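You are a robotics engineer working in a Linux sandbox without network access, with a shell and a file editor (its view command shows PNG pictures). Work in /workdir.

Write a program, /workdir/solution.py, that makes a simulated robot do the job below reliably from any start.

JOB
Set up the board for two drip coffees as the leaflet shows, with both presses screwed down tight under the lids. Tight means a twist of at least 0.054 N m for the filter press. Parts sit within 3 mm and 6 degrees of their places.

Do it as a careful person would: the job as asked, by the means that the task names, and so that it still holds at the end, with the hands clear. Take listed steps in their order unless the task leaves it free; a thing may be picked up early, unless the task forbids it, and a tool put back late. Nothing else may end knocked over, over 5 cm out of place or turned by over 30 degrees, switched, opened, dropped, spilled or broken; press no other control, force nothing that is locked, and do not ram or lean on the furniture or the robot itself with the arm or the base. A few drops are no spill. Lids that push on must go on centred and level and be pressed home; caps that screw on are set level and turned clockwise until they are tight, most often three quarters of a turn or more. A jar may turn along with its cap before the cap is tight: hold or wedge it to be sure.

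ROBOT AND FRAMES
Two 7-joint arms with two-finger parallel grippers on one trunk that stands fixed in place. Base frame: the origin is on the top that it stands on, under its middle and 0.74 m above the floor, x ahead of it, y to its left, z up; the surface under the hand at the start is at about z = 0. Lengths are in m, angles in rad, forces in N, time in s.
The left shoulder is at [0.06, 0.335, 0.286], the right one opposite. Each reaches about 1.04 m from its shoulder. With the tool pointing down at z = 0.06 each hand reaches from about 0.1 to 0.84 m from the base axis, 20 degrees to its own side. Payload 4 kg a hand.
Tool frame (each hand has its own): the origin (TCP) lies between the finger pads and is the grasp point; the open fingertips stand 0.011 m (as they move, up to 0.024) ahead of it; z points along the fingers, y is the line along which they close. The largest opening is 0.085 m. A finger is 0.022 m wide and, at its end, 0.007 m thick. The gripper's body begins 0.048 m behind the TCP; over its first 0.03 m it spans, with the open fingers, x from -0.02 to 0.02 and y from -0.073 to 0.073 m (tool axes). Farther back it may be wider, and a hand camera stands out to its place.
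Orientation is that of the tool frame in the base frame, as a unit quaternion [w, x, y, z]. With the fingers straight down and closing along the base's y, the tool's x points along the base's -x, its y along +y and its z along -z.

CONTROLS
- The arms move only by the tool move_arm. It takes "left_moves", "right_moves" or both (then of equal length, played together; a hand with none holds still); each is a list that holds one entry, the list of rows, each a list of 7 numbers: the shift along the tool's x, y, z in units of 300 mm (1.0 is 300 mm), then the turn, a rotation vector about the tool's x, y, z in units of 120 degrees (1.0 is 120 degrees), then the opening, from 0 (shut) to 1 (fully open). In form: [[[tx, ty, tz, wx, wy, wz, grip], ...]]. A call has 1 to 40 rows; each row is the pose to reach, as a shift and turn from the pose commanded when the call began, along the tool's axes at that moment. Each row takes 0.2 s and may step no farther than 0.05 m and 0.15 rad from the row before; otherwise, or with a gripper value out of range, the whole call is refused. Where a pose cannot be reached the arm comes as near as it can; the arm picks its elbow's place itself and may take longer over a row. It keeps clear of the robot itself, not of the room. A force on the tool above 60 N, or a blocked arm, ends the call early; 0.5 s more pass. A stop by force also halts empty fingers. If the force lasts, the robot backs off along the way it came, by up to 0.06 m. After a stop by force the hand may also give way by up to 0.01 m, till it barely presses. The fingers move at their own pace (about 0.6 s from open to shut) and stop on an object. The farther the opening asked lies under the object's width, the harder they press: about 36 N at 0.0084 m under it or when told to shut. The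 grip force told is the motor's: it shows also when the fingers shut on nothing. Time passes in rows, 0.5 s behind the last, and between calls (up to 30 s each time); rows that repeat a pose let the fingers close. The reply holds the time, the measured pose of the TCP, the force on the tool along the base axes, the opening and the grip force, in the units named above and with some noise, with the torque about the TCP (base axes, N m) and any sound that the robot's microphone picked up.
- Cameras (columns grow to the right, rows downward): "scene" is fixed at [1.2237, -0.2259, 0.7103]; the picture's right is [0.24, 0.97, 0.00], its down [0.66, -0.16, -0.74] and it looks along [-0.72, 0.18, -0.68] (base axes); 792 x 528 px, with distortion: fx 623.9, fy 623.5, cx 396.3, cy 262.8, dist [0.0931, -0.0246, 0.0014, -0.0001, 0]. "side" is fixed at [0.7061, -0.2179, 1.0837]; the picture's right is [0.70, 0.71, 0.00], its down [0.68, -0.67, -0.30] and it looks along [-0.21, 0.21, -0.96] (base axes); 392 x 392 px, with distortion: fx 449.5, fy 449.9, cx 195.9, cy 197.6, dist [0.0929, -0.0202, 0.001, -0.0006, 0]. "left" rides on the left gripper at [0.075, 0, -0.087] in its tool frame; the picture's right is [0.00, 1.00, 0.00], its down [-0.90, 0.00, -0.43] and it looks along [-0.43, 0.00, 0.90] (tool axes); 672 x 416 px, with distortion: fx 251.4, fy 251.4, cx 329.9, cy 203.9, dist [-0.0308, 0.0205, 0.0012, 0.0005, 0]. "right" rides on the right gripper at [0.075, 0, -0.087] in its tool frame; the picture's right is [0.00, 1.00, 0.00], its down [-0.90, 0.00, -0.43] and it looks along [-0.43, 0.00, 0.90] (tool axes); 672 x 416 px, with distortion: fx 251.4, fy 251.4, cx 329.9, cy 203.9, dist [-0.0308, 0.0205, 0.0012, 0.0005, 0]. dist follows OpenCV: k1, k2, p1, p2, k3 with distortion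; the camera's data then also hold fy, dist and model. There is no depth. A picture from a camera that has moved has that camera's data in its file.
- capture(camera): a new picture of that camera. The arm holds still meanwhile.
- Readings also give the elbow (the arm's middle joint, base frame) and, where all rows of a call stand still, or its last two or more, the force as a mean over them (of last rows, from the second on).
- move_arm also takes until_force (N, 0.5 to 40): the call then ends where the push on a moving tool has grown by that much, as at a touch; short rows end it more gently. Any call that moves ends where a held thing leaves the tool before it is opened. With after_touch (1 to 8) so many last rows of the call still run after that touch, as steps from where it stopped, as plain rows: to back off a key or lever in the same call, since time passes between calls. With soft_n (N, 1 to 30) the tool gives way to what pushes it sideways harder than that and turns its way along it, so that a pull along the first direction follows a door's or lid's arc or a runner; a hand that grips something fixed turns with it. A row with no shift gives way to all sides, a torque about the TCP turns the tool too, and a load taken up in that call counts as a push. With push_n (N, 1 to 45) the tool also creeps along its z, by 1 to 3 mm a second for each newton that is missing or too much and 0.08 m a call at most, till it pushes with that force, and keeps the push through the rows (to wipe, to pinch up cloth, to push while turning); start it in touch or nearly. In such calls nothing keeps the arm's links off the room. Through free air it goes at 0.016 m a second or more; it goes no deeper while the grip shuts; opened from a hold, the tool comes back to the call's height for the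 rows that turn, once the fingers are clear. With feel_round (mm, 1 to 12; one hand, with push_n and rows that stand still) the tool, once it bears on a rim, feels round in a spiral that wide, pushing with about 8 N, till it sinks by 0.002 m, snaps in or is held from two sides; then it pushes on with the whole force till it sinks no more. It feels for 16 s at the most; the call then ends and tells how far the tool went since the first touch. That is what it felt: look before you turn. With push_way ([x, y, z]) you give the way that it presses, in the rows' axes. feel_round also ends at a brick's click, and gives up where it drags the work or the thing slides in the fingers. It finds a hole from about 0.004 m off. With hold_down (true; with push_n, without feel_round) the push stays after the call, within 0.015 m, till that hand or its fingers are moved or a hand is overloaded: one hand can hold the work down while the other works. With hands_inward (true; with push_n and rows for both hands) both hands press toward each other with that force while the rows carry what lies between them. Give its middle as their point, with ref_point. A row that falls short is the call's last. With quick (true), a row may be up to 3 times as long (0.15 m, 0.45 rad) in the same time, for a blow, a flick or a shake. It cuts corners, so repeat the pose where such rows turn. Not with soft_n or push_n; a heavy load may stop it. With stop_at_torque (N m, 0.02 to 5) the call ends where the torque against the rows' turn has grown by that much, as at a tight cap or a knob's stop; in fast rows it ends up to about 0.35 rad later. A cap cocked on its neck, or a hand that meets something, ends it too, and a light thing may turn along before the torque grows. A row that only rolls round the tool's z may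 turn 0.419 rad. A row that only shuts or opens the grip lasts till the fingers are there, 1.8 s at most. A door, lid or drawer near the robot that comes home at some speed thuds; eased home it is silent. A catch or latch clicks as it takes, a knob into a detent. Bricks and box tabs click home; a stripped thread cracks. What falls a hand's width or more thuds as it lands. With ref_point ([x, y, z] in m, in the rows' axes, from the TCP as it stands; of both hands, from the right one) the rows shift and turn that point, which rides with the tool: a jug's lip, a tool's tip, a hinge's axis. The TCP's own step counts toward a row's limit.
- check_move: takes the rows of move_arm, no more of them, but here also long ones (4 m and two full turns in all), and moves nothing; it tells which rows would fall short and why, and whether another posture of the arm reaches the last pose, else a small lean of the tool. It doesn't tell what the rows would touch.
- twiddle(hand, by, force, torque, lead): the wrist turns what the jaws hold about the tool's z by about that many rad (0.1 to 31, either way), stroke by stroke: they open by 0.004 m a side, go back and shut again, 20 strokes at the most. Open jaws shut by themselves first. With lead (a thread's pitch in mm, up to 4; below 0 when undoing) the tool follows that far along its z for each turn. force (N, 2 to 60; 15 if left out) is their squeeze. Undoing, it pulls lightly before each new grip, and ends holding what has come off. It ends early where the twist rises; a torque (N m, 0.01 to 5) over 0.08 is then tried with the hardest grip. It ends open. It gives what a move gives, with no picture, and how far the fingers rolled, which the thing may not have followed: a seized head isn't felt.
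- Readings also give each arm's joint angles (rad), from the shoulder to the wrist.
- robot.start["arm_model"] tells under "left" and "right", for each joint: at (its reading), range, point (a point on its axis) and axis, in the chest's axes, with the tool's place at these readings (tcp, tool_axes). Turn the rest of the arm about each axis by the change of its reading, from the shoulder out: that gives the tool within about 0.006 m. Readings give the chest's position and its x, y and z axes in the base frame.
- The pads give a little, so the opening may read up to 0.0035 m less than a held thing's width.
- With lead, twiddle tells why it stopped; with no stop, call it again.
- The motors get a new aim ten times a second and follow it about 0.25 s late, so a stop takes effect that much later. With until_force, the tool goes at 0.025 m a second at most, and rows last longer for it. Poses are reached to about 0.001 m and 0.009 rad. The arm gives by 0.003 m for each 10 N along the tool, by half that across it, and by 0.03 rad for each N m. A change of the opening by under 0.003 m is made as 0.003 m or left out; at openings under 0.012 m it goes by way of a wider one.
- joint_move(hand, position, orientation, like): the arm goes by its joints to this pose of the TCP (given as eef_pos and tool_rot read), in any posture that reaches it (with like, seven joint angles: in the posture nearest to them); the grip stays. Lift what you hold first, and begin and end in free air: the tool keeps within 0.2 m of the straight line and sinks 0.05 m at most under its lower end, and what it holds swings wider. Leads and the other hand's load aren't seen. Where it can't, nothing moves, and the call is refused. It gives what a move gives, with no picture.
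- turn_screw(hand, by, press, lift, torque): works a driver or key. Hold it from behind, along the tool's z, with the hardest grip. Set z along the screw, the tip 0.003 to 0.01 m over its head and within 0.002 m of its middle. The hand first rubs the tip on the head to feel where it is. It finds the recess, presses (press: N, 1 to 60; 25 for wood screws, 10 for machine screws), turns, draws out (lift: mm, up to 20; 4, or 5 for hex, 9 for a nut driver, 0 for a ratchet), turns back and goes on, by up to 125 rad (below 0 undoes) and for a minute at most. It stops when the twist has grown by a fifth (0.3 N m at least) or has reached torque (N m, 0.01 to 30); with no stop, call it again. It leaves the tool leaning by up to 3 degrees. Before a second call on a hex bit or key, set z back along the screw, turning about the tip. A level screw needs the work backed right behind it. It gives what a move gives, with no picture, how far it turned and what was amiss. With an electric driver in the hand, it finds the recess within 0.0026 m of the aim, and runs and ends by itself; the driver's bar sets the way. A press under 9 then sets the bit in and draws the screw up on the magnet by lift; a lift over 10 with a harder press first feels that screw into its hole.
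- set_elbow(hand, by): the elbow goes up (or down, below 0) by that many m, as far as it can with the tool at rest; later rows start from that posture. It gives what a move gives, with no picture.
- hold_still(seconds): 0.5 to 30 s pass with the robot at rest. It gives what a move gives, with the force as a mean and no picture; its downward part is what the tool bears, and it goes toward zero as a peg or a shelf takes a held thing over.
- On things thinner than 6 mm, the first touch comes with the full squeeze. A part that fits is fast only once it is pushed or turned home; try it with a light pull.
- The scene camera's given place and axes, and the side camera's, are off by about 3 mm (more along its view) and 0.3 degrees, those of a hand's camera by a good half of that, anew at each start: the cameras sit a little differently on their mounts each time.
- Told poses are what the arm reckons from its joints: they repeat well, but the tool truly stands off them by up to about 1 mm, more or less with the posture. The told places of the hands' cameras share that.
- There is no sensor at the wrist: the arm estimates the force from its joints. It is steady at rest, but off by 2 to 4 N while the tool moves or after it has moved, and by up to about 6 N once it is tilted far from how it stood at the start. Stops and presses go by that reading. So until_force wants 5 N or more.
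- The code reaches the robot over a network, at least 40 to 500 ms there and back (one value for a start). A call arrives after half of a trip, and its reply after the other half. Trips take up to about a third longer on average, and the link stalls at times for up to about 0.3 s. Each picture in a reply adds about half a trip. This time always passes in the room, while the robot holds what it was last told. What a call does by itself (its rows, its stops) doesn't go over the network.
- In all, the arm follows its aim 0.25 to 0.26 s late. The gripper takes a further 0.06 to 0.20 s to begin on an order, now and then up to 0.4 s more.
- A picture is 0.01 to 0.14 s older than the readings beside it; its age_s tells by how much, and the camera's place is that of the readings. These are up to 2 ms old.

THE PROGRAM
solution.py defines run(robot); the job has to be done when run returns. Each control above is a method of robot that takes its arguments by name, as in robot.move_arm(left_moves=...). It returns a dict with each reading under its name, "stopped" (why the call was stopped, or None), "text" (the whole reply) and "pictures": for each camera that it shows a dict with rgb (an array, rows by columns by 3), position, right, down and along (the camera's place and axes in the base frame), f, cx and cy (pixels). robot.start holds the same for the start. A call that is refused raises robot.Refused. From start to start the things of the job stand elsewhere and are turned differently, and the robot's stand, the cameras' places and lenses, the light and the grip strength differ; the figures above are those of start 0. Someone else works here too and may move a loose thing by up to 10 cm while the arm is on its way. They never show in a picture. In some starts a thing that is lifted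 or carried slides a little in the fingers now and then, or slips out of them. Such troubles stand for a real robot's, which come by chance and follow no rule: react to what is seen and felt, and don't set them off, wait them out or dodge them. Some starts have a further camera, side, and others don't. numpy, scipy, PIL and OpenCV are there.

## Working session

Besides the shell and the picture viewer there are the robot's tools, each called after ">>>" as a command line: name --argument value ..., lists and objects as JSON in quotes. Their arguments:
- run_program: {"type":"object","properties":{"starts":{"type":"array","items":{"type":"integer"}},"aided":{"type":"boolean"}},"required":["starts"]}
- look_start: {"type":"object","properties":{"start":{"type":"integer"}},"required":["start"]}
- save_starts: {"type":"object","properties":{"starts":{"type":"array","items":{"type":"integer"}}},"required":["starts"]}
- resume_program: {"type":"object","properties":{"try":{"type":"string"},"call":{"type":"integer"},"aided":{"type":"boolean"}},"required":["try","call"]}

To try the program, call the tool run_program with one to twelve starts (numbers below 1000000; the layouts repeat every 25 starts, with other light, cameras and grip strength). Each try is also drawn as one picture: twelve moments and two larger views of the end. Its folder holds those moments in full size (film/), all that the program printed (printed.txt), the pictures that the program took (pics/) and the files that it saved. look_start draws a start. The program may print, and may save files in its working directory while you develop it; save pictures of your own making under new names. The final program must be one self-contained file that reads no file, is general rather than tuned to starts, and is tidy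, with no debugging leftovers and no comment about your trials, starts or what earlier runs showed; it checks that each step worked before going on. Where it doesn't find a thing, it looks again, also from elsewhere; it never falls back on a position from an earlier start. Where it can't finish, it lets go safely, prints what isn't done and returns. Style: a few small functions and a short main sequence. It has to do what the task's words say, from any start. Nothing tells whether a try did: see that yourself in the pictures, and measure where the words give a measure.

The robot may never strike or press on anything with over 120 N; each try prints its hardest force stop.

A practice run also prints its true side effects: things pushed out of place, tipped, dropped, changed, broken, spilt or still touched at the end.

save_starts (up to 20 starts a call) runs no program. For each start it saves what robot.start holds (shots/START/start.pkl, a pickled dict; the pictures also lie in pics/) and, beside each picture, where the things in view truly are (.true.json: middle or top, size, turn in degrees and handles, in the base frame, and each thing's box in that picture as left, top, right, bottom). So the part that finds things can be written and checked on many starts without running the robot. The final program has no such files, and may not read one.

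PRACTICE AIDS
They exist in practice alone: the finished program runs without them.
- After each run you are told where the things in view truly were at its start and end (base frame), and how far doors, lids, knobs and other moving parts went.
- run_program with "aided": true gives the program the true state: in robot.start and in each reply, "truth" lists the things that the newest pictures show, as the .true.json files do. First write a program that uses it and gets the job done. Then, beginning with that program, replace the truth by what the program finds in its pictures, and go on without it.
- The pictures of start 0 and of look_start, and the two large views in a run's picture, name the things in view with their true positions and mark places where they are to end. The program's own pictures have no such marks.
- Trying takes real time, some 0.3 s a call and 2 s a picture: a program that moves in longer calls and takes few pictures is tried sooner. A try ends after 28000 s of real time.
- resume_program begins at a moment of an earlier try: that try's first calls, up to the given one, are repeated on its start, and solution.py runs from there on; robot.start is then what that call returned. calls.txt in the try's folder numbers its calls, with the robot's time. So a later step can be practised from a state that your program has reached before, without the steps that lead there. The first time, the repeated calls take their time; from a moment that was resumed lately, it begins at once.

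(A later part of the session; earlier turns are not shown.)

View /workdir/v/m0.png

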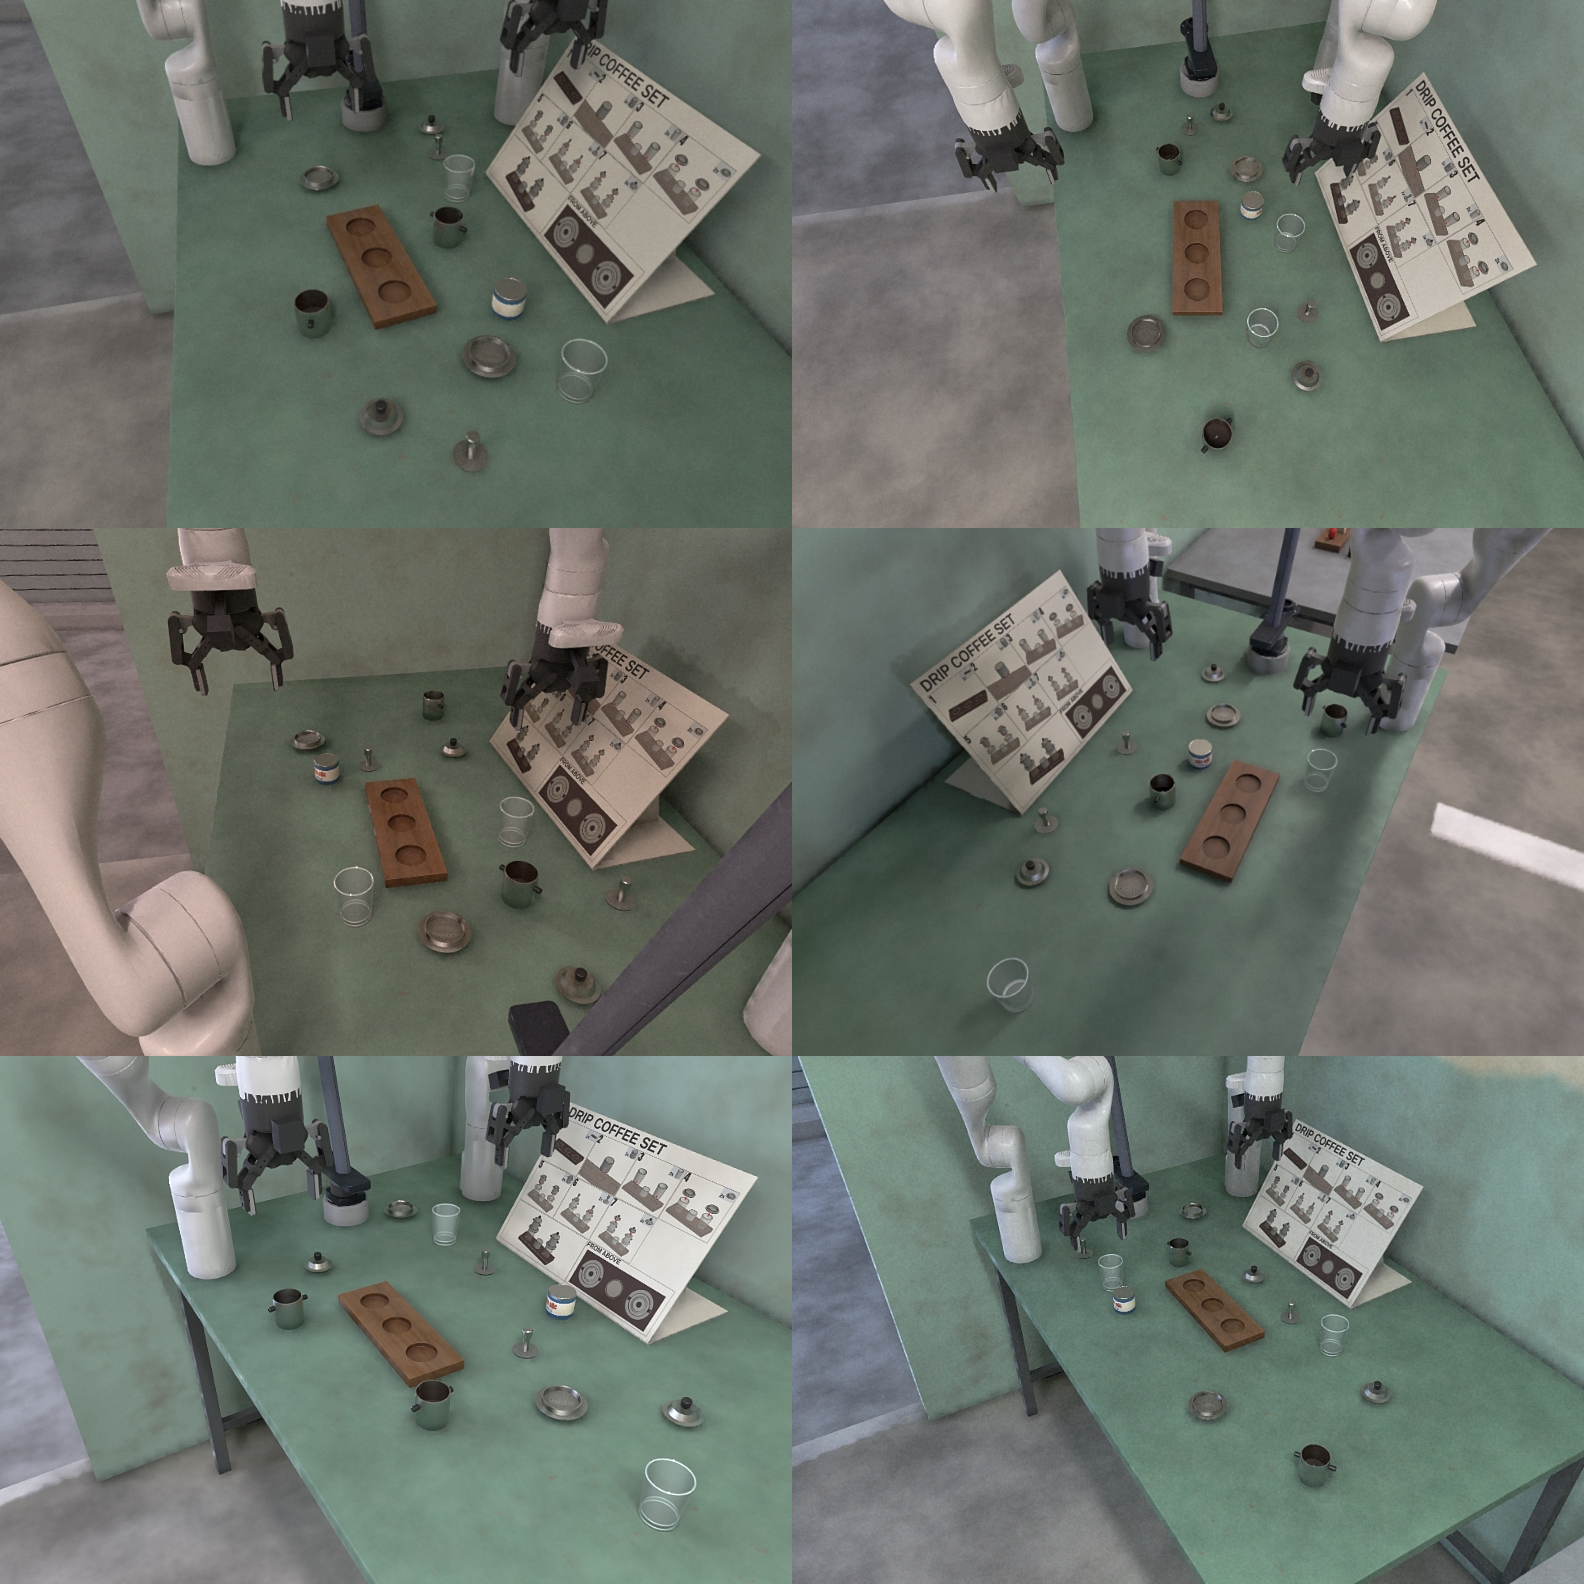

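View /workdir/v/m1.png

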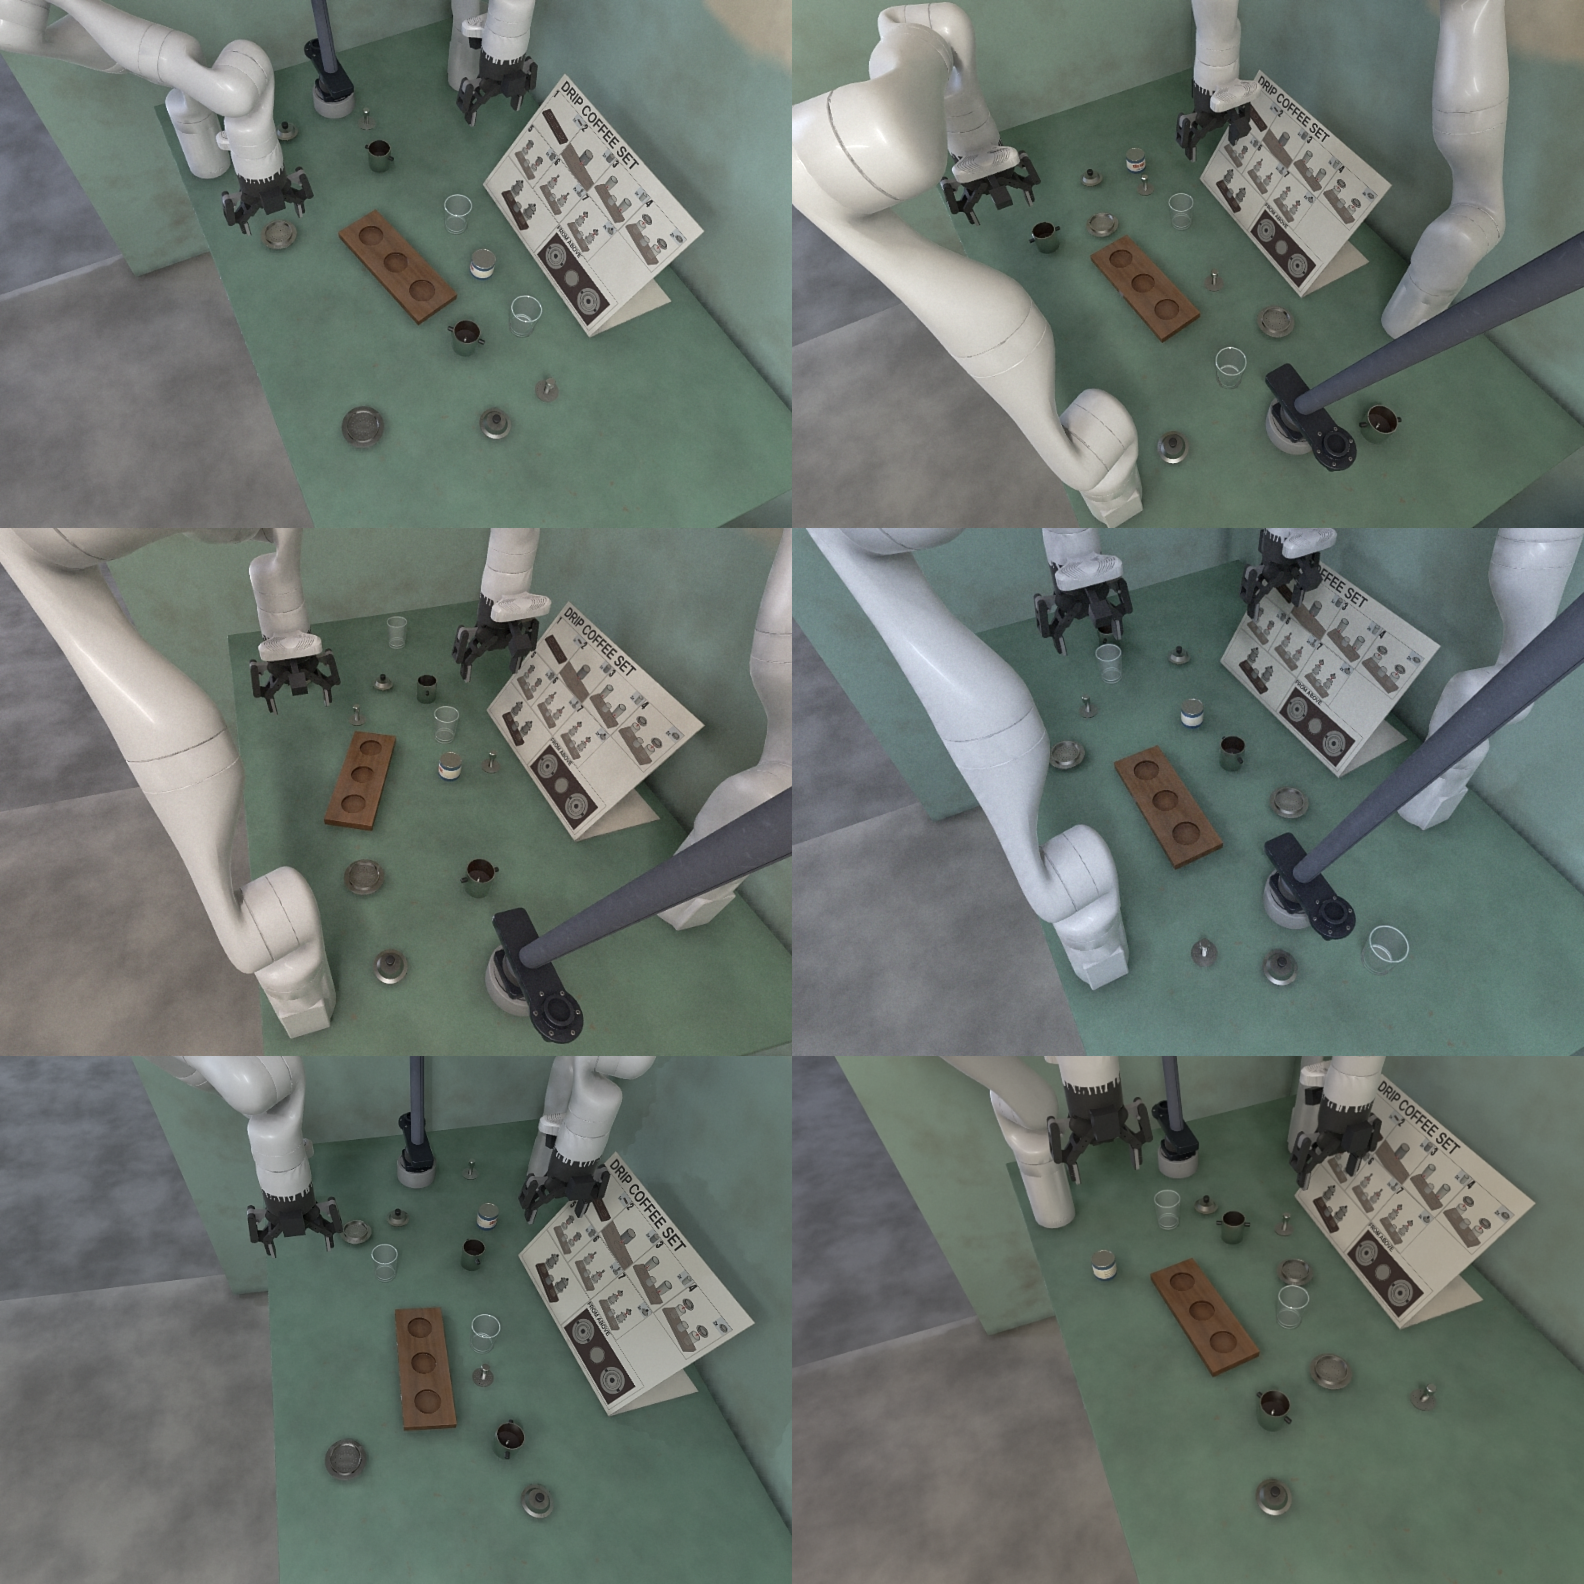

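```bash
cd /workdir; cat > lay.py <<'E'
import json,glob,pickle,numpy as np
def truth(i):
    T={}
    for f in glob.glob(f'shots/{i}/pics/*.true.json'):
        for t in json.load(open(f))['things']:
            T[(t['name'],tuple(t['centre']))]=t
    return list(T.values())
if __name__=='__main__':
  for i in range(40):
    T=truth(i); s=pickle.load(open(f'shots/{i}/start.pkl','rb'))
    print(i,len(T),list(s['pictures']),'scene',s['pictures']['scene']['position'], s['left_eef_pos'],s['right_eef_pos'])
    print('    ',' '.join(f"{t['name'].split()[-1][:5]}({t['centre'][0]:.2f},{t['centre'][1]:.2f}"+(f",{t['yaw']:.0f})" if t['name'].split()[-1] in('board','leaflet') else ')') for t in sorted(T,key=lambda t:t['name'])))
  S={}
  for i in range(40):
    for t in truth(i): S.setdefault(t['name'],set()).add(tuple(t['size']))
  print(S)
E
python3 lay.py
```

```text
0 13 ['scene', 'right', 'left', 'side'] scene [ 1.2237 -0.2259  0.7103] [0.4134, 0.2014, 0.2934] [0.4381, -0.1387, 0.2814]
     glass(0.32,0.11) glass(0.78,0.13) board(0.47,-0.08,7) tin(0.62,0.10) leafl(0.46,0.30,6) plate(0.21,-0.13) plate(0.70,0.04) chamb(0.44,0.06) chamb(0.58,-0.20) lid(0.07,0.13) lid(0.76,-0.13) press(0.17,0.12) press(0.84,-0.04)
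1 13 ['scene', 'right', 'left', 'side'] scene [ 1.0416 -0.2393  0.9585] [0.5347, 0.0956, 0.2619] [0.4782, -0.3957, 0.2933]
     glass(0.51,0.08) glass(0.71,-0.03) board(0.51,-0.11,-11) tin(0.42,0.03) leafl(0.55,0.29,-1) plate(0.30,0.05) plate(0.66,-0.24) chamb(0.26,-0.13) chamb(0.88,-0.15) lid(0.12,0.03) lid(0.80,0.04) press(0.15,-0.06) press(0.68,0.08)
2 13 ['scene', 'right', 'left', 'side'] scene [-0.2654  0.2062  0.6483] [0.4566, 0.2934, 0.3242] [0.4378, -0.1414, 0.2427]
     glass(0.45,-0.12) glass(0.32,0.17) board(0.50,0.07,-180) tin(0.69,0.18) leafl(0.57,-0.30,-174) plate(0.83,0.22) plate(0.26,0.04) chamb(0.92,-0.08) chamb(0.32,-0.08) lid(0.74,-0.09) lid(0.15,-0.11) press(0.72,0.10) press(0.29,-0.24)
3 13 ['scene', 'right', 'left', 'side'] scene [1.1225 0.3845 0.866 ] [0.4657, 0.2798, 0.304] [0.4509, -0.0896, 0.2986]
     glass(0.95,-0.00) glass(0.33,0.25) board(0.49,0.14,-176) tin(0.39,0.01) leafl(0.47,-0.33,-179) plate(0.71,0.05) plate(0.24,-0.01) chamb(0.52,-0.00) chamb(0.16,0.22) lid(0.77,-0.12) lid(0.11,-0.09) press(0.67,-0.17) press(0.42,-0.15)
4 13 ['scene', 'right', 'left', 'side'] scene [ 1.2677 -0.6285  0.7153] [0.4475, 0.1058, 0.2756] [0.4434, -0.3143, 0.3025]
     glass(0.21,0.12) glass(0.94,-0.05) board(0.44,-0.13,177) tin(0.54,0.15) leafl(0.47,0.31,-1) plate(0.05,0.11) plate(0.72,-0.02) chamb(0.31,-0.28) chamb(0.65,-0.20) lid(0.17,-0.15) lid(0.83,0.12) press(0.35,0.12) press(0.59,0.03)
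5 13 ['scene', 'right', 'left', 'side'] scene [ 1.537  -0.7063  0.974 ] [0.4499, 0.096, 0.3152] [0.4637, -0.2828, 0.2478]
     glass(0.30,-0.20) glass(0.74,0.10) board(0.50,-0.04,-1) tin(0.39,-0.21) leafl(0.44,0.32,2) plate(0.11,0.14) plate(0.75,-0.21) chamb(0.29,-0.01) chamb(0.98,-0.14) lid(0.44,0.11) lid(0.89,0.09) press(0.14,-0.20) press(0.61,0.09)
6 13 ['scene', 'right', 'left', 'side'] scene [ 1.2004 -0.3983  1.2134] [0.4303, 0.1592, 0.2955] [0.4638, -0.2834, 0.254]
     glass(0.45,0.10) glass(0.72,0.10) board(0.49,-0.06,-167) tin(0.57,0.09) leafl(0.59,0.30,0) plate(0.32,-0.26) plate(0.78,-0.26) chamb(0.22,0.02) chamb(0.71,-0.02) lid(0.04,-0.14) lid(0.87,-0.04) press(0.09,0.04) press(0.86,0.07)
7 13 ['scene', 'right', 'left', 'side'] scene [-0.207   0.3452  0.9705] [0.4977, 0.3035, 0.2849] [0.4507, -0.0925, 0.2877]
     glass(0.53,-0.07) glass(0.14,0.05) board(0.41,0.10,-172) tin(0.76,-0.06) leafl(0.43,-0.28,-180) plate(0.62,0.10) plate(0.19,-0.10) chamb(0.62,0.23) chamb(-0.08,-0.12) lid(0.77,0.06) lid(0.08,0.21) press(0.68,-0.05) press(0.34,-0.04)
8 13 ['scene', 'right', 'left', 'side'] scene [-0.235   0.263   0.8119] [0.4849, 0.2462, 0.2472] [0.449, -0.0991, 0.2762]
     glass(0.99,-0.07) glass(0.58,-0.08) board(0.50,0.14,154) tin(0.46,-0.05) leafl(0.44,-0.31,-178) plate(0.90,0.23) plate(0.25,0.20) chamb(0.74,-0.08) chamb(0.18,-0.00) lid(0.82,0.01) lid(0.07,0.19) press(0.70,0.11) press(0.46,-0.15)
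9 13 ['scene', 'right', 'left', 'side'] scene [-0.2961  0.351   0.8865] [0.4301, 0.1641, 0.3132] [0.4202, -0.1875, 0.2704]
     glass(0.67,0.06) glass(-0.14,-0.07) board(0.28,0.11,-178) tin(0.46,-0.04) leafl(0.41,-0.31,-174) plate(0.49,0.24) plate(0.18,-0.11) chamb(0.78,0.03) chamb(0.32,-0.06) lid(0.66,-0.11) lid(-0.09,0.08) press(0.59,0.15) press(-0.01,0.18)
10 13 ['scene', 'right', 'left', 'side'] scene [ 1.0809 -0.2437  0.9802] [0.4282, 0.1674, 0.2584] [0.4556, -0.2965, 0.2847]
     glass(0.31,-0.13) glass(0.53,0.04) board(0.57,-0.09,-6) tin(0.20,0.14) leafl(0.51,0.30,7) plate(0.18,-0.18) plate(0.73,-0.27) chamb(0.31,0.07) chamb(0.76,0.03) lid(0.15,-0.07) lid(0.86,0.05) press(0.02,0.14) press(0.61,0.02)
11 13 ['scene', 'right', 'left', 'side'] scene [ 1.0582 -0.3975  0.8592] [0.448, 0.1038, 0.2647] [0.3801, -0.2591, 0.3382]
     glass(0.18,-0.10) glass(0.53,0.03) board(0.46,-0.13,6) tin(0.28,-0.28) leafl(0.43,0.31,0) plate(0.43,0.10) plate(0.67,0.04) chamb(0.28,0.02) chamb(0.71,-0.10) lid(0.17,0.00) lid(0.84,-0.17) press(0.30,0.14) press(0.78,0.16)
12 13 ['scene', 'right', 'left', 'side'] scene [-0.1299  0.3428  0.8157] [0.4748, 0.2644, 0.2654] [0.442, -0.127, 0.2622]
     glass(0.48,-0.12) glass(0.37,0.22) board(0.46,0.06,176) tin(0.61,0.23) leafl(0.61,-0.30,175) plate(0.78,0.23) plate(0.23,0.16) chamb(0.62,-0.06) chamb(0.32,-0.17) lid(0.72,-0.11) lid(0.20,0.05) press(0.72,0.08) press(0.36,-0.05)
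13 13 ['scene', 'right', 'left', 'side'] scene [-0.1792  0.3845  0.8501] [0.4604, 0.2888, 0.263] [0.4485, -0.1012, 0.2924]
     glass(0.92,-0.08) glass(0.08,0.09) board(0.55,0.05,176) tin(0.41,-0.13) leafl(0.64,-0.28,178) plate(0.75,0.12) plate(0.31,0.11) chamb(0.54,0.24) chamb(0.32,-0.03) lid(0.83,0.01) lid(0.18,-0.18) press(0.63,-0.07) press(0.22,0.22)
14 13 ['scene', 'right', 'left', 'side'] scene [ 1.5754 -0.6842  1.2945] [0.421, 0.1838, 0.2745] [0.4929, -0.2293, 0.2442]
     glass(0.42,-0.04) glass(0.68,-0.18) board(0.55,-0.15,82) tin(0.24,0.07) leafl(0.52,0.30,-6) plate(0.31,-0.08) plate(0.71,-0.09) chamb(0.48,0.12) chamb(0.77,0.05) lid(0.06,-0.10) lid(0.88,-0.03) press(0.24,0.15) press(0.81,0.20)
15 13 ['scene', 'right', 'left', 'side'] scene [-0.3113 -0.2043  0.8606] [0.4441, 0.6071, 0.2909] [0.3728, 0.0488, 0.2691]
     glass(0.58,0.36) glass(0.23,-0.00) board(0.27,0.22,144) tin(0.64,0.24) leafl(0.58,-0.09,-134) plate(0.52,0.53) plate(0.05,0.15) chamb(0.67,0.54) chamb(0.18,-0.11) lid(0.36,0.35) lid(-0.03,-0.14) press(0.65,0.42) press(0.35,-0.05)
16 13 ['scene', 'right', 'left', 'side'] scene [ 1.138  -0.5844  0.7334] [0.4315, 0.1587, 0.2952] [0.4809, -0.2533, 0.2906]
     glass(0.37,-0.22) glass(0.70,-0.04) board(0.50,-0.10,-2) tin(0.09,-0.10) leafl(0.47,0.28,-1) plate(0.19,-0.22) plate(0.63,0.07) chamb(0.30,0.06) chamb(0.94,-0.06) lid(0.18,0.12) lid(0.67,-0.22) press(0.42,0.08) press(0.81,-0.04)
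17 13 ['scene', 'right', 'left', 'side'] scene [ 0.6188 -1.0266  1.0329] [0.4479, 0.1051, 0.2468] [0.4648, -0.2818, 0.2689]
     glass(0.18,0.10) glass(0.42,-0.48) board(0.20,-0.12,-68) tin(0.43,0.19) leafl(0.61,0.08,-87) plate(0.40,0.43) plate(0.18,-0.36) chamb(0.30,0.22) chamb(0.40,-0.17) lid(0.17,0.34) lid(0.39,-0.28) press(0.35,0.01) press(0.28,-0.32)
18 13 ['scene', 'right', 'left', 'side'] scene [-0.61   -1.1135  1.1696] [0.5152, 0.267, 0.2834] [0.42, -0.1867, 0.3448]
     glass(0.23,0.47) glass(0.23,-0.34) board(0.23,0.05,-90) tin(0.12,-0.00) leafl(0.57,0.01,-91) plate(0.20,0.27) plate(0.26,-0.21) chamb(0.41,0.11) chamb(0.40,-0.27) lid(0.48,0.29) lid(0.41,-0.38) press(0.34,0.47) press(0.38,0.02)
19 13 ['scene', 'right', 'left', 'side'] scene [-0.0521  0.3218  0.9668] [0.4712, 0.2711, 0.2582] [0.4547, -0.0657, 0.2734]
     glass(0.51,-0.06) glass(0.08,-0.17) board(0.50,0.09,175) tin(0.72,0.05) leafl(0.50,-0.32,179) plate(0.68,-0.12) plate(0.26,0.16) chamb(0.99,0.10) chamb(0.25,-0.14) lid(0.83,-0.19) lid(0.37,-0.08) press(0.66,0.20) press(0.19,-0.03)
20 13 ['scene', 'right', 'left', 'side'] scene [-0.2305  0.3748  0.673 ] [0.5014, 0.2099, 0.2839] [0.4474, -0.1088, 0.2858]
     glass(0.57,-0.01) glass(0.32,-0.02) board(0.55,0.16,31) tin(0.51,-0.12) leafl(0.43,-0.28,179) plate(0.93,0.08) plate(0.15,0.17) chamb(0.86,-0.14) chamb(0.32,0.07) lid(0.77,0.22) lid(0.21,-0.03) press(0.67,-0.05) press(0.13,0.00)
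21 13 ['scene', 'right', 'left', 'side'] scene [ 0.6059 -0.6338  0.7669] [0.528, 0.3878, 0.3141] [0.3684, -0.0788, 0.3499]
     glass(0.51,0.29) glass(0.13,-0.09) board(0.19,0.17,95) tin(0.25,-0.02) leafl(0.59,-0.00,-87) plate(0.18,0.39) plate(0.26,-0.38) chamb(0.35,0.30) chamb(0.39,0.03) lid(0.31,0.57) lid(0.19,-0.18) press(0.35,0.20) press(0.41,-0.18)
22 13 ['scene', 'right', 'left', 'side'] scene [ 1.0003 -0.4048  0.9352] [0.3665, 0.0854, 0.3282] [0.5066, -0.3784, 0.2891]
     glass(0.40,0.06) glass(0.71,-0.03) board(0.49,-0.17,-140) tin(0.53,0.03) leafl(0.60,0.30,-8) plate(0.17,-0.14) plate(0.73,-0.21) chamb(0.29,0.10) chamb(0.63,0.11) lid(0.30,-0.00) lid(0.94,-0.20) press(0.52,0.11) press(0.86,0.00)
23 13 ['scene', 'right', 'left', 'side'] scene [ 1.156 -0.368  0.887] [0.4255, 0.1742, 0.307] [0.4824, -0.2501, 0.2837]
     glass(0.34,-0.22) glass(0.71,0.04) board(0.49,-0.05,3) tin(0.40,0.15) leafl(0.55,0.32,4) plate(0.26,-0.03) plate(0.74,-0.26) chamb(0.55,0.12) chamb(0.82,0.01) lid(0.27,0.23) lid(0.93,0.12) press(0.14,-0.07) press(0.92,-0.17)
24 13 ['scene', 'right', 'left', 'side'] scene [ 1.089  -0.691   0.6877] [0.4396, 0.133, 0.339] [0.4478, -0.3082, 0.263]
     glass(0.47,0.04) glass(0.89,0.12) board(0.49,-0.19,162) tin(0.35,-0.04) leafl(0.45,0.31,-1) plate(0.26,-0.11) plate(0.74,-0.03) chamb(0.33,0.06) chamb(0.57,0.01) lid(0.08,0.10) lid(0.70,-0.13) press(0.12,-0.03) press(0.56,0.13)
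25 13 ['scene', 'right', 'left', 'side'] scene [ 1.172  -0.3741  0.6919] [0.4822, 0.2503, 0.2482] [0.4984, -0.216, 0.2502]
     glass(0.32,0.11) glass(0.78,0.13) board(0.47,-0.08,7) tin(0.62,0.10) leafl(0.46,0.30,6) plate(0.21,-0.13) plate(0.70,0.04) chamb(0.44,0.06) chamb(0.58,-0.20) lid(0.07,0.13) lid(0.76,-0.13) press(0.17,0.12) press(0.84,-0.04)
26 13 ['scene', 'right', 'left', 'side'] scene [ 1.0611 -0.2742  0.9395] [0.4522, 0.0832, 0.3058] [0.4604, -0.2879, 0.2745]
     glass(0.51,0.08) glass(0.71,-0.03) board(0.51,-0.11,-11) tin(0.42,0.03) leafl(0.55,0.29,-1) plate(0.30,0.05) plate(0.66,-0.24) chamb(0.26,-0.13) chamb(0.88,-0.15) lid(0.12,0.03) lid(0.80,0.04) press(0.15,-0.06) press(0.68,0.08)
27 13 ['scene', 'right', 'left', 'side'] scene [1.0793 0.4999 0.821 ] [0.4088, 0.2106, 0.3191] [0.3674, -0.0794, 0.3454]
     glass(0.45,-0.12) glass(0.32,0.17) board(0.50,0.07,-180) tin(0.69,0.18) leafl(0.57,-0.30,-174) plate(0.83,0.22) plate(0.26,0.04) chamb(0.92,-0.08) chamb(0.32,-0.08) lid(0.74,-0.09) lid(0.15,-0.11) press(0.72,0.10) press(0.29,-0.24)
28 13 ['scene', 'right', 'left', 'side'] scene [-0.2237  0.3274  0.6946] [0.4404, 0.3195, 0.2778] [0.3671, -0.0815, 0.3256]
     glass(0.95,-0.00) glass(0.33,0.25) board(0.49,0.14,-176) tin(0.39,0.01) leafl(0.47,-0.33,-179) plate(0.71,0.05) plate(0.24,-0.01) chamb(0.52,-0.00) chamb(0.16,0.22) lid(0.77,-0.12) lid(0.11,-0.09) press(0.67,-0.17) press(0.42,-0.15)
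29 13 ['scene', 'right', 'left', 'side'] scene [ 1.3479 -0.4889  0.6968] [0.3655, 0.0856, 0.3456] [0.4565, -0.2943, 0.2783]
     glass(0.21,0.12) glass(0.94,-0.05) board(0.44,-0.13,177) tin(0.54,0.15) leafl(0.47,0.31,-1) plate(0.05,0.11) plate(0.72,-0.02) chamb(0.31,-0.28) chamb(0.65,-0.20) lid(0.17,-0.15) lid(0.83,0.12) press(0.35,0.12) press(0.59,0.03)
30 13 ['scene', 'right', 'left', 'side'] scene [ 1.2509 -0.5698  0.8136] [0.5366, 0.0857, 0.298] [0.4251, -0.339, 0.2846]
     glass(0.30,-0.20) glass(0.74,0.10) board(0.50,-0.04,-1) tin(0.39,-0.21) leafl(0.44,0.32,2) plate(0.11,0.14) plate(0.75,-0.21) chamb(0.29,-0.01) chamb(0.98,-0.14) lid(0.44,0.11) lid(0.89,0.09) press(0.14,-0.20) press(0.61,0.09)
31 13 ['scene', 'right', 'left', 'side'] scene [ 1.233  -0.4494  0.6291] [0.4425, 0.1248, 0.2568] [0.4859, -0.2442, 0.2704]
     glass(0.45,0.10) glass(0.72,0.10) board(0.49,-0.06,-167) tin(0.57,0.09) leafl(0.59,0.30,0) plate(0.32,-0.26) plate(0.78,-0.26) chamb(0.22,0.02) chamb(0.71,-0.02) lid(0.04,-0.14) lid(0.87,-0.04) press(0.09,0.04) press(0.86,0.07)
32 13 ['scene', 'right', 'left', 'side'] scene [0.9735 0.7189 0.6775] [0.3993, 0.2282, 0.3309] [0.4365, -0.1445, 0.2802]
     glass(0.53,-0.07) glass(0.14,0.05) board(0.41,0.10,-172) tin(0.76,-0.06) leafl(0.43,-0.28,-180) plate(0.62,0.10) plate(0.19,-0.10) chamb(0.62,0.23) chamb(-0.08,-0.12) lid(0.77,0.06) lid(0.08,0.21) press(0.68,-0.05) press(0.34,-0.04)
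33 13 ['scene', 'right', 'left', 'side'] scene [1.154  0.69   0.7221] [0.5406, 0.3797, 0.2503] [0.4392, -0.1364, 0.3411]
     glass(0.99,-0.07) glass(0.58,-0.08) board(0.50,0.14,154) tin(0.46,-0.05) leafl(0.44,-0.31,-178) plate(0.90,0.23) plate(0.25,0.20) chamb(0.74,-0.08) chamb(0.18,-0.00) lid(0.82,0.01) lid(0.08,0.19) press(0.70,0.11) press(0.46,-0.15)
34 13 ['scene', 'right', 'left', 'side'] scene [0.925  0.5171 0.8063] [0.4249, 0.176, 0.3486] [0.4343, -0.1502, 0.351]
     glass(0.67,0.06) glass(-0.14,-0.07) board(0.28,0.11,-178) tin(0.46,-0.04) leafl(0.41,-0.31,-174) plate(0.49,0.24) plate(0.18,-0.11) chamb(0.78,0.02) chamb(0.32,-0.06) lid(0.66,-0.11) lid(-0.09,0.08) press(0.59,0.15) press(-0.01,0.18)
35 13 ['scene', 'right', 'left', 'side'] scene [ 1.3298 -0.2241  0.6921] [0.4445, 0.1179, 0.2569] [0.4857, -0.3177, 0.2773]
     glass(0.31,-0.13) glass(0.53,0.04) board(0.57,-0.09,-6) tin(0.20,0.14) leafl(0.51,0.30,7) plate(0.18,-0.18) plate(0.73,-0.27) chamb(0.31,0.07) chamb(0.76,0.03) lid(0.15,-0.07) lid(0.86,0.05) press(0.02,0.14) press(0.61,0.02)
36 13 ['scene', 'right', 'left', 'side'] scene [ 1.085  -0.6833  0.6389] [0.5407, 0.0579, 0.3289] [0.4312, -0.3306, 0.2447]
     glass(0.18,-0.10) glass(0.53,0.03) board(0.46,-0.13,6) tin(0.28,-0.28) leafl(0.43,0.31,0) plate(0.43,0.10) plate(0.67,0.04) chamb(0.28,0.02) chamb(0.71,-0.10) lid(0.17,0.00) lid(0.84,-0.17) press(0.30,0.14) press(0.78,0.16)
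37 13 ['scene', 'right', 'left', 'side'] scene [1.0267 0.1665 0.9274] [0.4364, 0.3244, 0.3072] [0.4511, -0.089, 0.3005]
     glass(0.48,-0.12) glass(0.37,0.22) board(0.46,0.06,176) tin(0.61,0.23) leafl(0.61,-0.30,175) plate(0.78,0.23) plate(0.23,0.16) chamb(0.62,-0.06) chamb(0.32,-0.17) lid(0.72,-0.11) lid(0.20,0.05) press(0.72,0.08) press(0.36,-0.05)
38 13 ['scene', 'right', 'left', 'side'] scene [1.0333 0.4108 0.9557] [0.4059, 0.2152, 0.3373] [0.4469, -0.1087, 0.314]
     glass(0.93,-0.08) glass(0.08,0.09) board(0.55,0.05,176) tin(0.41,-0.13) leafl(0.64,-0.28,178) plate(0.75,0.12) plate(0.31,0.11) chamb(0.54,0.24) chamb(0.32,-0.03) lid(0.83,0.01) lid(0.18,-0.18) press(0.63,-0.07) press(0.22,0.22)
39 13 ['scene', 'right', 'left', 'side'] scene [ 0.9838 -0.2911  0.9283] [0.4448, 0.1161, 0.3122] [0.4607, -0.288, 0.3035]
     glass(0.42,-0.04) glass(0.68,-0.18) board(0.55,-0.15,82) tin(0.24,0.07) leafl(0.52,0.30,-6) plate(0.31,-0.08) plate(0.71,-0.09) chamb(0.48,0.12) chamb(0.77,0.05) lid(0.06,-0.10) lid(0.88,-0.03) press(0.24,0.15) press(0.81,0.20)
{'coffee serving board': {(0.27, 0.1, 0.02)}, 'coffee glass': {(0.058, 0.058, 0.072)}, 'drip plate': {(0.076, 0.076, 0.017)}, 'filter chamber': {(0.074, 0.051, 0.055)}, 'filter lid': {(0.056, 0.056, 0.033)}, 'condensed milk tin': {(0.048, 0.048, 0.046)}, 'filter press': {(0.044, 0.044, 0.045)}, 'drip coffee leaflet': {(0.42, 0.193, 0.265)}}
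```

```bash
cd /workdir; mkdir -p dev; cat > dev/base.py <<'E'
import numpy as np, cv2, pickle
from scipy.spatial.transform import Rotation as Rot, Slerp
def qR(q): return Rot.from_quat([q[1],q[2],q[3],q[0]])
def Rq(R):
    q=R.as_quat(); return [float(q[3]),float(q[0]),float(q[1]),float(q[2])]
CAM_P=np.array([0.075,0,-0.087]); 
CAM_R=Rot.from_matrix(np.array([[0,1,0],[-0.903,0,-0.4297],[-0.4297,0,0.903]]).T)
def down(yaw=0,tilt=0):
    return Rot.from_euler('z',yaw)*Rot.from_euler('y',np.pi-tilt)
class B:
    def __init__(s,robot):
        s.r=robot; s.last=robot.start
    def pose(s,h): return np.array(s.last[h+'_eef_pos']),qR(s.last[h+'_tool_rot'])
    def rows(s,h,p,R,g,step=0.045,ang=0.14):
        p0,R0=s.pose(h); d=R0.inv().apply(np.array(p)-p0); w=(R0.inv()*R).as_rotvec()
        n=max(1,int(np.ceil(max(np.linalg.norm(d)/step,np.linalg.norm(w)/ang))))
        return [[*(d*k/n/0.3),*(w*k/n/np.radians(120)),g] for k in range(1,n+1)]
    def go(s,h,p,R,g=1,step=0.045,**kw):
        rows=s.rows(h,p,R,g,step)
        while len(rows)>40:
            s.last=s.r.move_arm(**{h+'_moves':[[list(map(float,r)) for r in rows[:38]]]},**kw)
            rows=s.rows(h,p,R,g,step)
        s.last=s.r.move_arm(**{h+'_moves':[[list(map(float,r)) for r in rows]]},**kw)
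        return s.last
    def cam(s,h,cp,target,up,g=1):
        a=np.array(target,float)-cp; a/=np.linalg.norm(a); r=np.cross(a,up); r/=np.linalg.norm(r); d=np.cross(a,r)
        R=Rot.from_matrix(np.array([r,d,a]).T)*CAM_R.inv()
        return s.go(h,np.array(cp)-R.apply(CAM_P),R,g)
E
cat dev/base.py > solution.py; cat >> solution.py <<'E'
def run(robot):
    b=B(robot)
    print([m for m in dir(robot) if not m.startswith('_')])
    # leaflet at (0.463,0.305), facing -y
    b.go('right',[0.35,-0.4,0.3],down())
    r=b.go('left',[0.45,0.05,0.36],down(np.pi/2))
    print(r['text'], list(r['pictures']), r.keys())
    for x in (0.36,0.46,0.56):
        for y,z in ((0.07,0.30),(0.13,0.34)):
            c=np.array([x,y,z])
            r=b.cam('left',c,c+[0,0.6,-0.8],[0,0,-1.0])
            print(r['text'])
            r=robot.capture(camera='left')
    print(r['text'])
    print(robot.check_move(left_moves=[[[0,0,-3,0,0,0,1]]]))
E
```

```text
(no output)
```

>>> run_program --starts '[0]' --aided true

```text
start 0: the program ran to its end; ended at 16 s after 15 calls; force stops 0; side effects: none; picture: runs/003_start0/film.png
truly, at the start (base frame, m): coffee serving board middle [0.473, -0.076, 0.01], turned 7.0 degrees; coffee glass middle [0.315, 0.114, 0.036], turned -118.0 degrees; drip plate middle [0.209, -0.133, 0.009], turned 119.0 degrees; filter chamber middle [0.436, 0.058, 0.028], turned 36.0 degrees; filter lid middle [0.075, 0.132, 0.017], turned -52.0 degrees; coffee glass middle [0.779, 0.133, 0.036], turned 116.0 degrees; drip plate middle [0.703, 0.037, 0.009], turned 3.0 degrees; filter chamber middle [0.582, -0.196, 0.028], turned 168.0 degrees; filter lid middle [0.764, -0.133, 0.017], turned -178.0 degrees; condensed milk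 tin middle [0.618, 0.098, 0.023], turned -72.0 degrees; filter press middle [0.172, 0.119, 0.023], turned 132.0 degrees; filter press middle [0.841, -0.037, 0.023], turned 134.0 degrees; drip coffee leaflet middle [0.463, 0.305, 0.133], turned 6.0 degrees
truly, at the end (base frame, m): coffee serving board middle [0.473, -0.076, 0.01], turned 7.0 degrees; coffee glass middle [0.315, 0.114, 0.036], turned -118.0 degrees; drip plate middle [0.209, -0.133, 0.009], turned 119.0 degrees; filter chamber middle [0.436, 0.058, 0.028], turned 36.0 degrees; filter lid middle [0.075, 0.132, 0.017], turned -52.0 degrees; coffee glass middle [0.779, 0.133, 0.036], turned 116.0 degrees; drip plate middle [0.703, 0.037, 0.009], turned 3.0 degrees; filter chamber middle [0.582, -0.196, 0.028], turned 168.0 degrees; filter lid middle [0.764, -0.133, 0.017], turned -178.0 degrees; condensed milk tin middle [0.618, 0.098, 0.023], turned -72.0 degrees; filter press middle [0.172, 0.119, 0.023], turned 132.0 degrees; filter press middle [0.841, -0.037, 0.023], turned 134.0 degrees; drip coffee leaflet middle [0.463, 0.305, 0.133], turned 6.0 degrees
61, 0.274, 1.293, 3.051]
right_elbow: [0.0491, -0.4341, 0.6941]
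left joints allow a turn about the tool's z of: [2.094, -5.061]
chest position: [0.0001, -0.0001, 0.2858]
chest axes: [[1.0, 0.0, 0.0], [0.0, 1.0, 0.0], [0.0, 0.0, 1.0]]
taken
{'stopped': None, 'text': 'left hand would fall short: row 1 (row 1: joint 6 at its end (1 is at the shoulder); short by 0.716 m and 0.0 rad; no clear posture reaches the last pose from here)', 'left hand would fall short': 'row 1 (row 1: joint 6 at its end (1 is at the shoulder); short by 0.716 m and 0.0 rad; no clear posture reaches the last pose from here)', 'truth': [{'name': 'coffee serving board', 'centre': [0.473, -0.076, 0.01], 'size': [0.27, 0.1, 0.02], 'yaw': 7.0, 'tilt': 0, 'foot_top_z': [0.0, 0.02]}, {'name': 'coffee glass', 'centre': [0.315, 0.114, 0.036], 'size': [0.058, 0.058, 0.072], 'yaw': -118.0, 'tilt': 0, 'foot_top_z': [0.0, 0.072]}, {'name': 'drip plate', 'centre': [0.209, -0.133, 0.009], 'size': [0.076, 0.076, 0.017], 'yaw': 119.0, 'tilt': 0, 'foot_top_z': [0.0, 0.017]}, {'name': 'filter chamber', 'centre': [0.436, 0.058, 0.028], 'size': [0.074, 0.051, 0.055], 'yaw': 36.0, 'tilt': 0, 'foot_top_z': [0.0, 0.055]}, {'name': 'filter lid', 'centre': [0.075, 0.132, 0.017], 'size': [0.056, 0.056, 0.033], 'yaw': -52.0, 'tilt': 0, 'foot_top_z': [0.0, 0.033]}, {'name': 'coffee glass', 'centre': [0.779, 0.133, 0.036], 'size': [0.058, 0.058, 0.072], 'yaw': 116.0, 'tilt': 0, 'foot_top_z': [0.0, 0.072]}, {'name': 'drip plate', 'centre': [0.703, 0.037, 0.009], 'size': [0.076, 0.076, 0.017], 'yaw': 3.0, 'tilt': 0, 'foot_top_z': [0.0, 0.017]}, {'name': 'filter chamber', 'centre': [0.582, -0.196, 0.028], 'size': [0.074, 0.051, 0.055], 'yaw': 168.0, 'tilt': 0, 'foot_top_z': [0.0, 0.055]}, {'name': 'filter lid', 'centre': [0.764, -0.133, 0.017], 'size': [0.056, 0.056, 0.033], 'yaw': -178.0, 'tilt':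 0, 'foot_top_z': [0.0, 0.033]}, {'name': 'condensed milk tin', 'centre': [0.618, 0.098, 0.023], 'size': [0.048, 0.048, 0.046], 'yaw': -72.0, 'tilt': 0, 'foot_top_z': [0.0, 0.046]}, {'name': 'filter press', 'centre': [0.172, 0.119, 0.023], 'size': [0.044, 0.044, 0.045], 'yaw': 132.0, 'tilt': 0, 'foot_top_z': [0.0, 0.045]}, {'name': 'filter press', 'centre': [0.841, -0.037, 0.023], 'size': [0.044, 0.044, 0.045], 'yaw': 134.0, 'tilt': 0, 'foot_top_z': [0.0, 0.045]}, {'name': 'drip coffee leaflet', 'centre': [0.463, 0.305, 0.133], 'size': [0.42, 0.193, 0.265], 'yaw': 6.0, 'tilt': 0, 'foot_top_z': [0.0, 0.265]}], 'pictures': {}}
```

```bash
cd /workdir; ls -R runs/003_start0; cat runs/003_start0/calls.txt | cut -c1-200; head -c 3500 runs/003_start0/printed.txt
```

```text
runs/003_start0:
calls.txt
film
film.png
pics
printed.txt
solution.py

runs/003_start0/film:
00_0s.png
01_0s.png
02_7s.png
03_7s.png
04_7s.png
05_7s.png
06_13s.png
07_13s.png
08_13s.png
09_13s.png
10_16s.png
11_16s.png

runs/003_start0/pics:
000_left.json
000_left.png
000_right.json
000_right.png
000_scene.json
000_scene.png
000_side.json
000_side.png
005_left.json
005_left.png
007_left.json
007_left.png
009_left.json
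009_left.png
012_left.json
012_left.png
014_left.json
014_left.png
016_left.json
016_left.png
1 3.4 s move_arm
2 6.5 s move_arm
3 8.1 s move_arm
4 8.2 s capture
5 9.3 s move_arm
6 9.4 s capture
7 11.4 s move_arm
8 11.5 s capture
9 12.6 s move_arm
10 12.7 s capture
11 13.9 s move_arm
12 14.0 s capture
13 15.9 s move_arm
14 16.0 s capture
15 16.2 s check_move
['Refused', 'start']
time_s: 6.5
left_eef_pos: [0.4496, 0.0499, 0.3608]
left_tool_rot: [-0.001, -0.707, 0.707, -0.001]
left_force: [0.5, 0.4, -0.6]
left_ft_torque: [0.11, 0.28, -0.09]
left_gripper_width: 0.0852
left_gripper_force: 0.0
left_joint angles: [0.478, 0.417, -0.237, 1.169, 0.094, 1.564, 0.873]
left_elbow: [0.2129, 0.2569, 0.6709]
right_eef_pos: [0.3498, -0.3995, 0.3]
right_tool_rot: [0.0, 0.0, 1.0, 0.001]
right_force: [-0.6, -0.5, 0.3]
right_ft_torque: [0.22, 0.03, -0.07]
right_gripper_width: 0.0852
right_gripper_force: 0.0
right_joint angles: [-1.566, 0.264, -1.58, 1.861, 0.274, 1.293, 3.051]
right_elbow: [0.0491, -0.4341, 0.6941]
left joints allow a turn about the tool's z of: [2.793, -4.189]
chest position: [0.0001, -0.0001, 0.2858]
chest axes: [[1.0, 0.0, 0.0], [0.0, 1.0, 0.0], [0.0, 0.0, 1.0]] [] dict_keys(['stopped', 'text', 'time_s', 'left_eef_pos', 'left_tool_rot', 'left_force', 'left_ft_torque', 'left_gripper_width', 'left_gripper_force', 'left_joint angles', 'left_elbow', 'right_eef_pos', 'right_tool_rot', 'right_force', 'right_ft_torque', 'right_gripper_width', 'right_gripper_force', 'right_joint angles', 'right_elbow', "left joints allow a turn about the tool's z of", 'chest position', 'chest axes', 'truth', 'pictures'])
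time_s: 8.1
left_eef_pos: [0.36, 0.1614, 0.229]
left_tool_rot: [-0.072, 0.704, -0.703, -0.071]
left_force: [0.0, -0.4, -1.1]
left_ft_torque: [0.21, 0.02, -0.11]
left_gripper_width: 0.0852
left_gripper_force: 0.0
left_joint angles: [0.476, 0.271, -0.222, 1.841, 0.234, 1.176, 0.77]
left_elbow: [0.1611, 0.284, 0.6921]
right_eef_pos: [0.3498, -0.3994, 0.2999]
right_tool_rot: [0.0, 0.0, 1.0, 0.001]
right_force: [-0.6, -0.5, 0.3]
right_ft_torque: [0.2, 0.04, -0.11]
right_gripper_width: 0.0852
right_gripper_force: 0.1
right_joint angles: [-1.566, 0.265, -1.58, 1.861, 0.274, 1.293, 3.051]
right_elbow: [0.0491, -0.4341, 0.6941]
left joints allow a turn about the tool's z of: [3.316, -4.014]
chest position: [0.0001, -0.0001, 0.2858]
chest axes: [[1.0, 0.0, 0.0], [0.0, 1.0, 0.0], [0.0, 0.0, 1.0]]
time_s: 9.3
left_eef_pos: [0.3605, 0.2206, 0.27]
left_tool_rot: [-0.071, 0.705, -0.702, -0.068]
left_force: [0.6, -0.1, -0.2]
left_ft_torque: [0.08, 0.23, -0.04]
left_gripper_width: 0.0852
left_gripper_force: 0.2
left_joint angles: [0.353, 0.145, -0.183, 1.85, 0.208, 1.255, 0.956]
left_elbow: [0.1179, 0.314, 0.7021]
right_eef_pos: [0.3498, -0.3994, 0.2999]
right_tool_rot: [0.0, 0.0, 1.0, 0.001]
right_force: [-0.6, -0.5, 0.3]
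right_ft_torque: [0.2, 0.02, -0.11]
right_gripper_width: 0.0852
right_gripper_force: 0.0
right_joint angles: [-1.566, 0.265, -1.58, 1.861, 0.274, 1.293, 3.051]
right_elbow: [0.0491, -0.4341, 0.6941]
left joints allow a turn about the tool's z of: [2.094, -4.014]
chest position: [0.0001, -0.0001, 0.2858]
chest axes: [[1.0, 0.0, 0.0], [0.0, 1.0, 0.0], [0.0, 0.0, 1.0]]
time_s: 11.4
left_eef_pos: [0.4596, 0.1606, 0.2293]
left_tool_rot: [0.07, -0.701, 0.706, 0.073]
left_force: [0.5, 0.9, -0.4]
left_ft_torque: [-0.19, 0.12, -0.07]
left_gripper_width: 0.0852
left_gripper_force: 0.1
left_joint angles: [0.4, 0.449, -0.178, 1.569, 0.258, 1.255, 0.916]
left_elbow: [0.229, 0.264, 0.666]
right_eef_pos: [0.3498, -0.3994, 0.2999]
right_tool_rot: [0.0, 0.0, 1.0, 0.001]
right_force: [-0.5, -0.5, 0.3]
right_ft_torque: [0.19, 0.04, -0.08]
right_gripper_width: 0.0852
right_gripper_force: 0.0
right_joint angles: [-1.566, 0.265, -1.58, 1.861, 0.274, 1.293, 3.051]
right_elbow: [0.0491, -0.4341, 0.6941]
left joints allo
```

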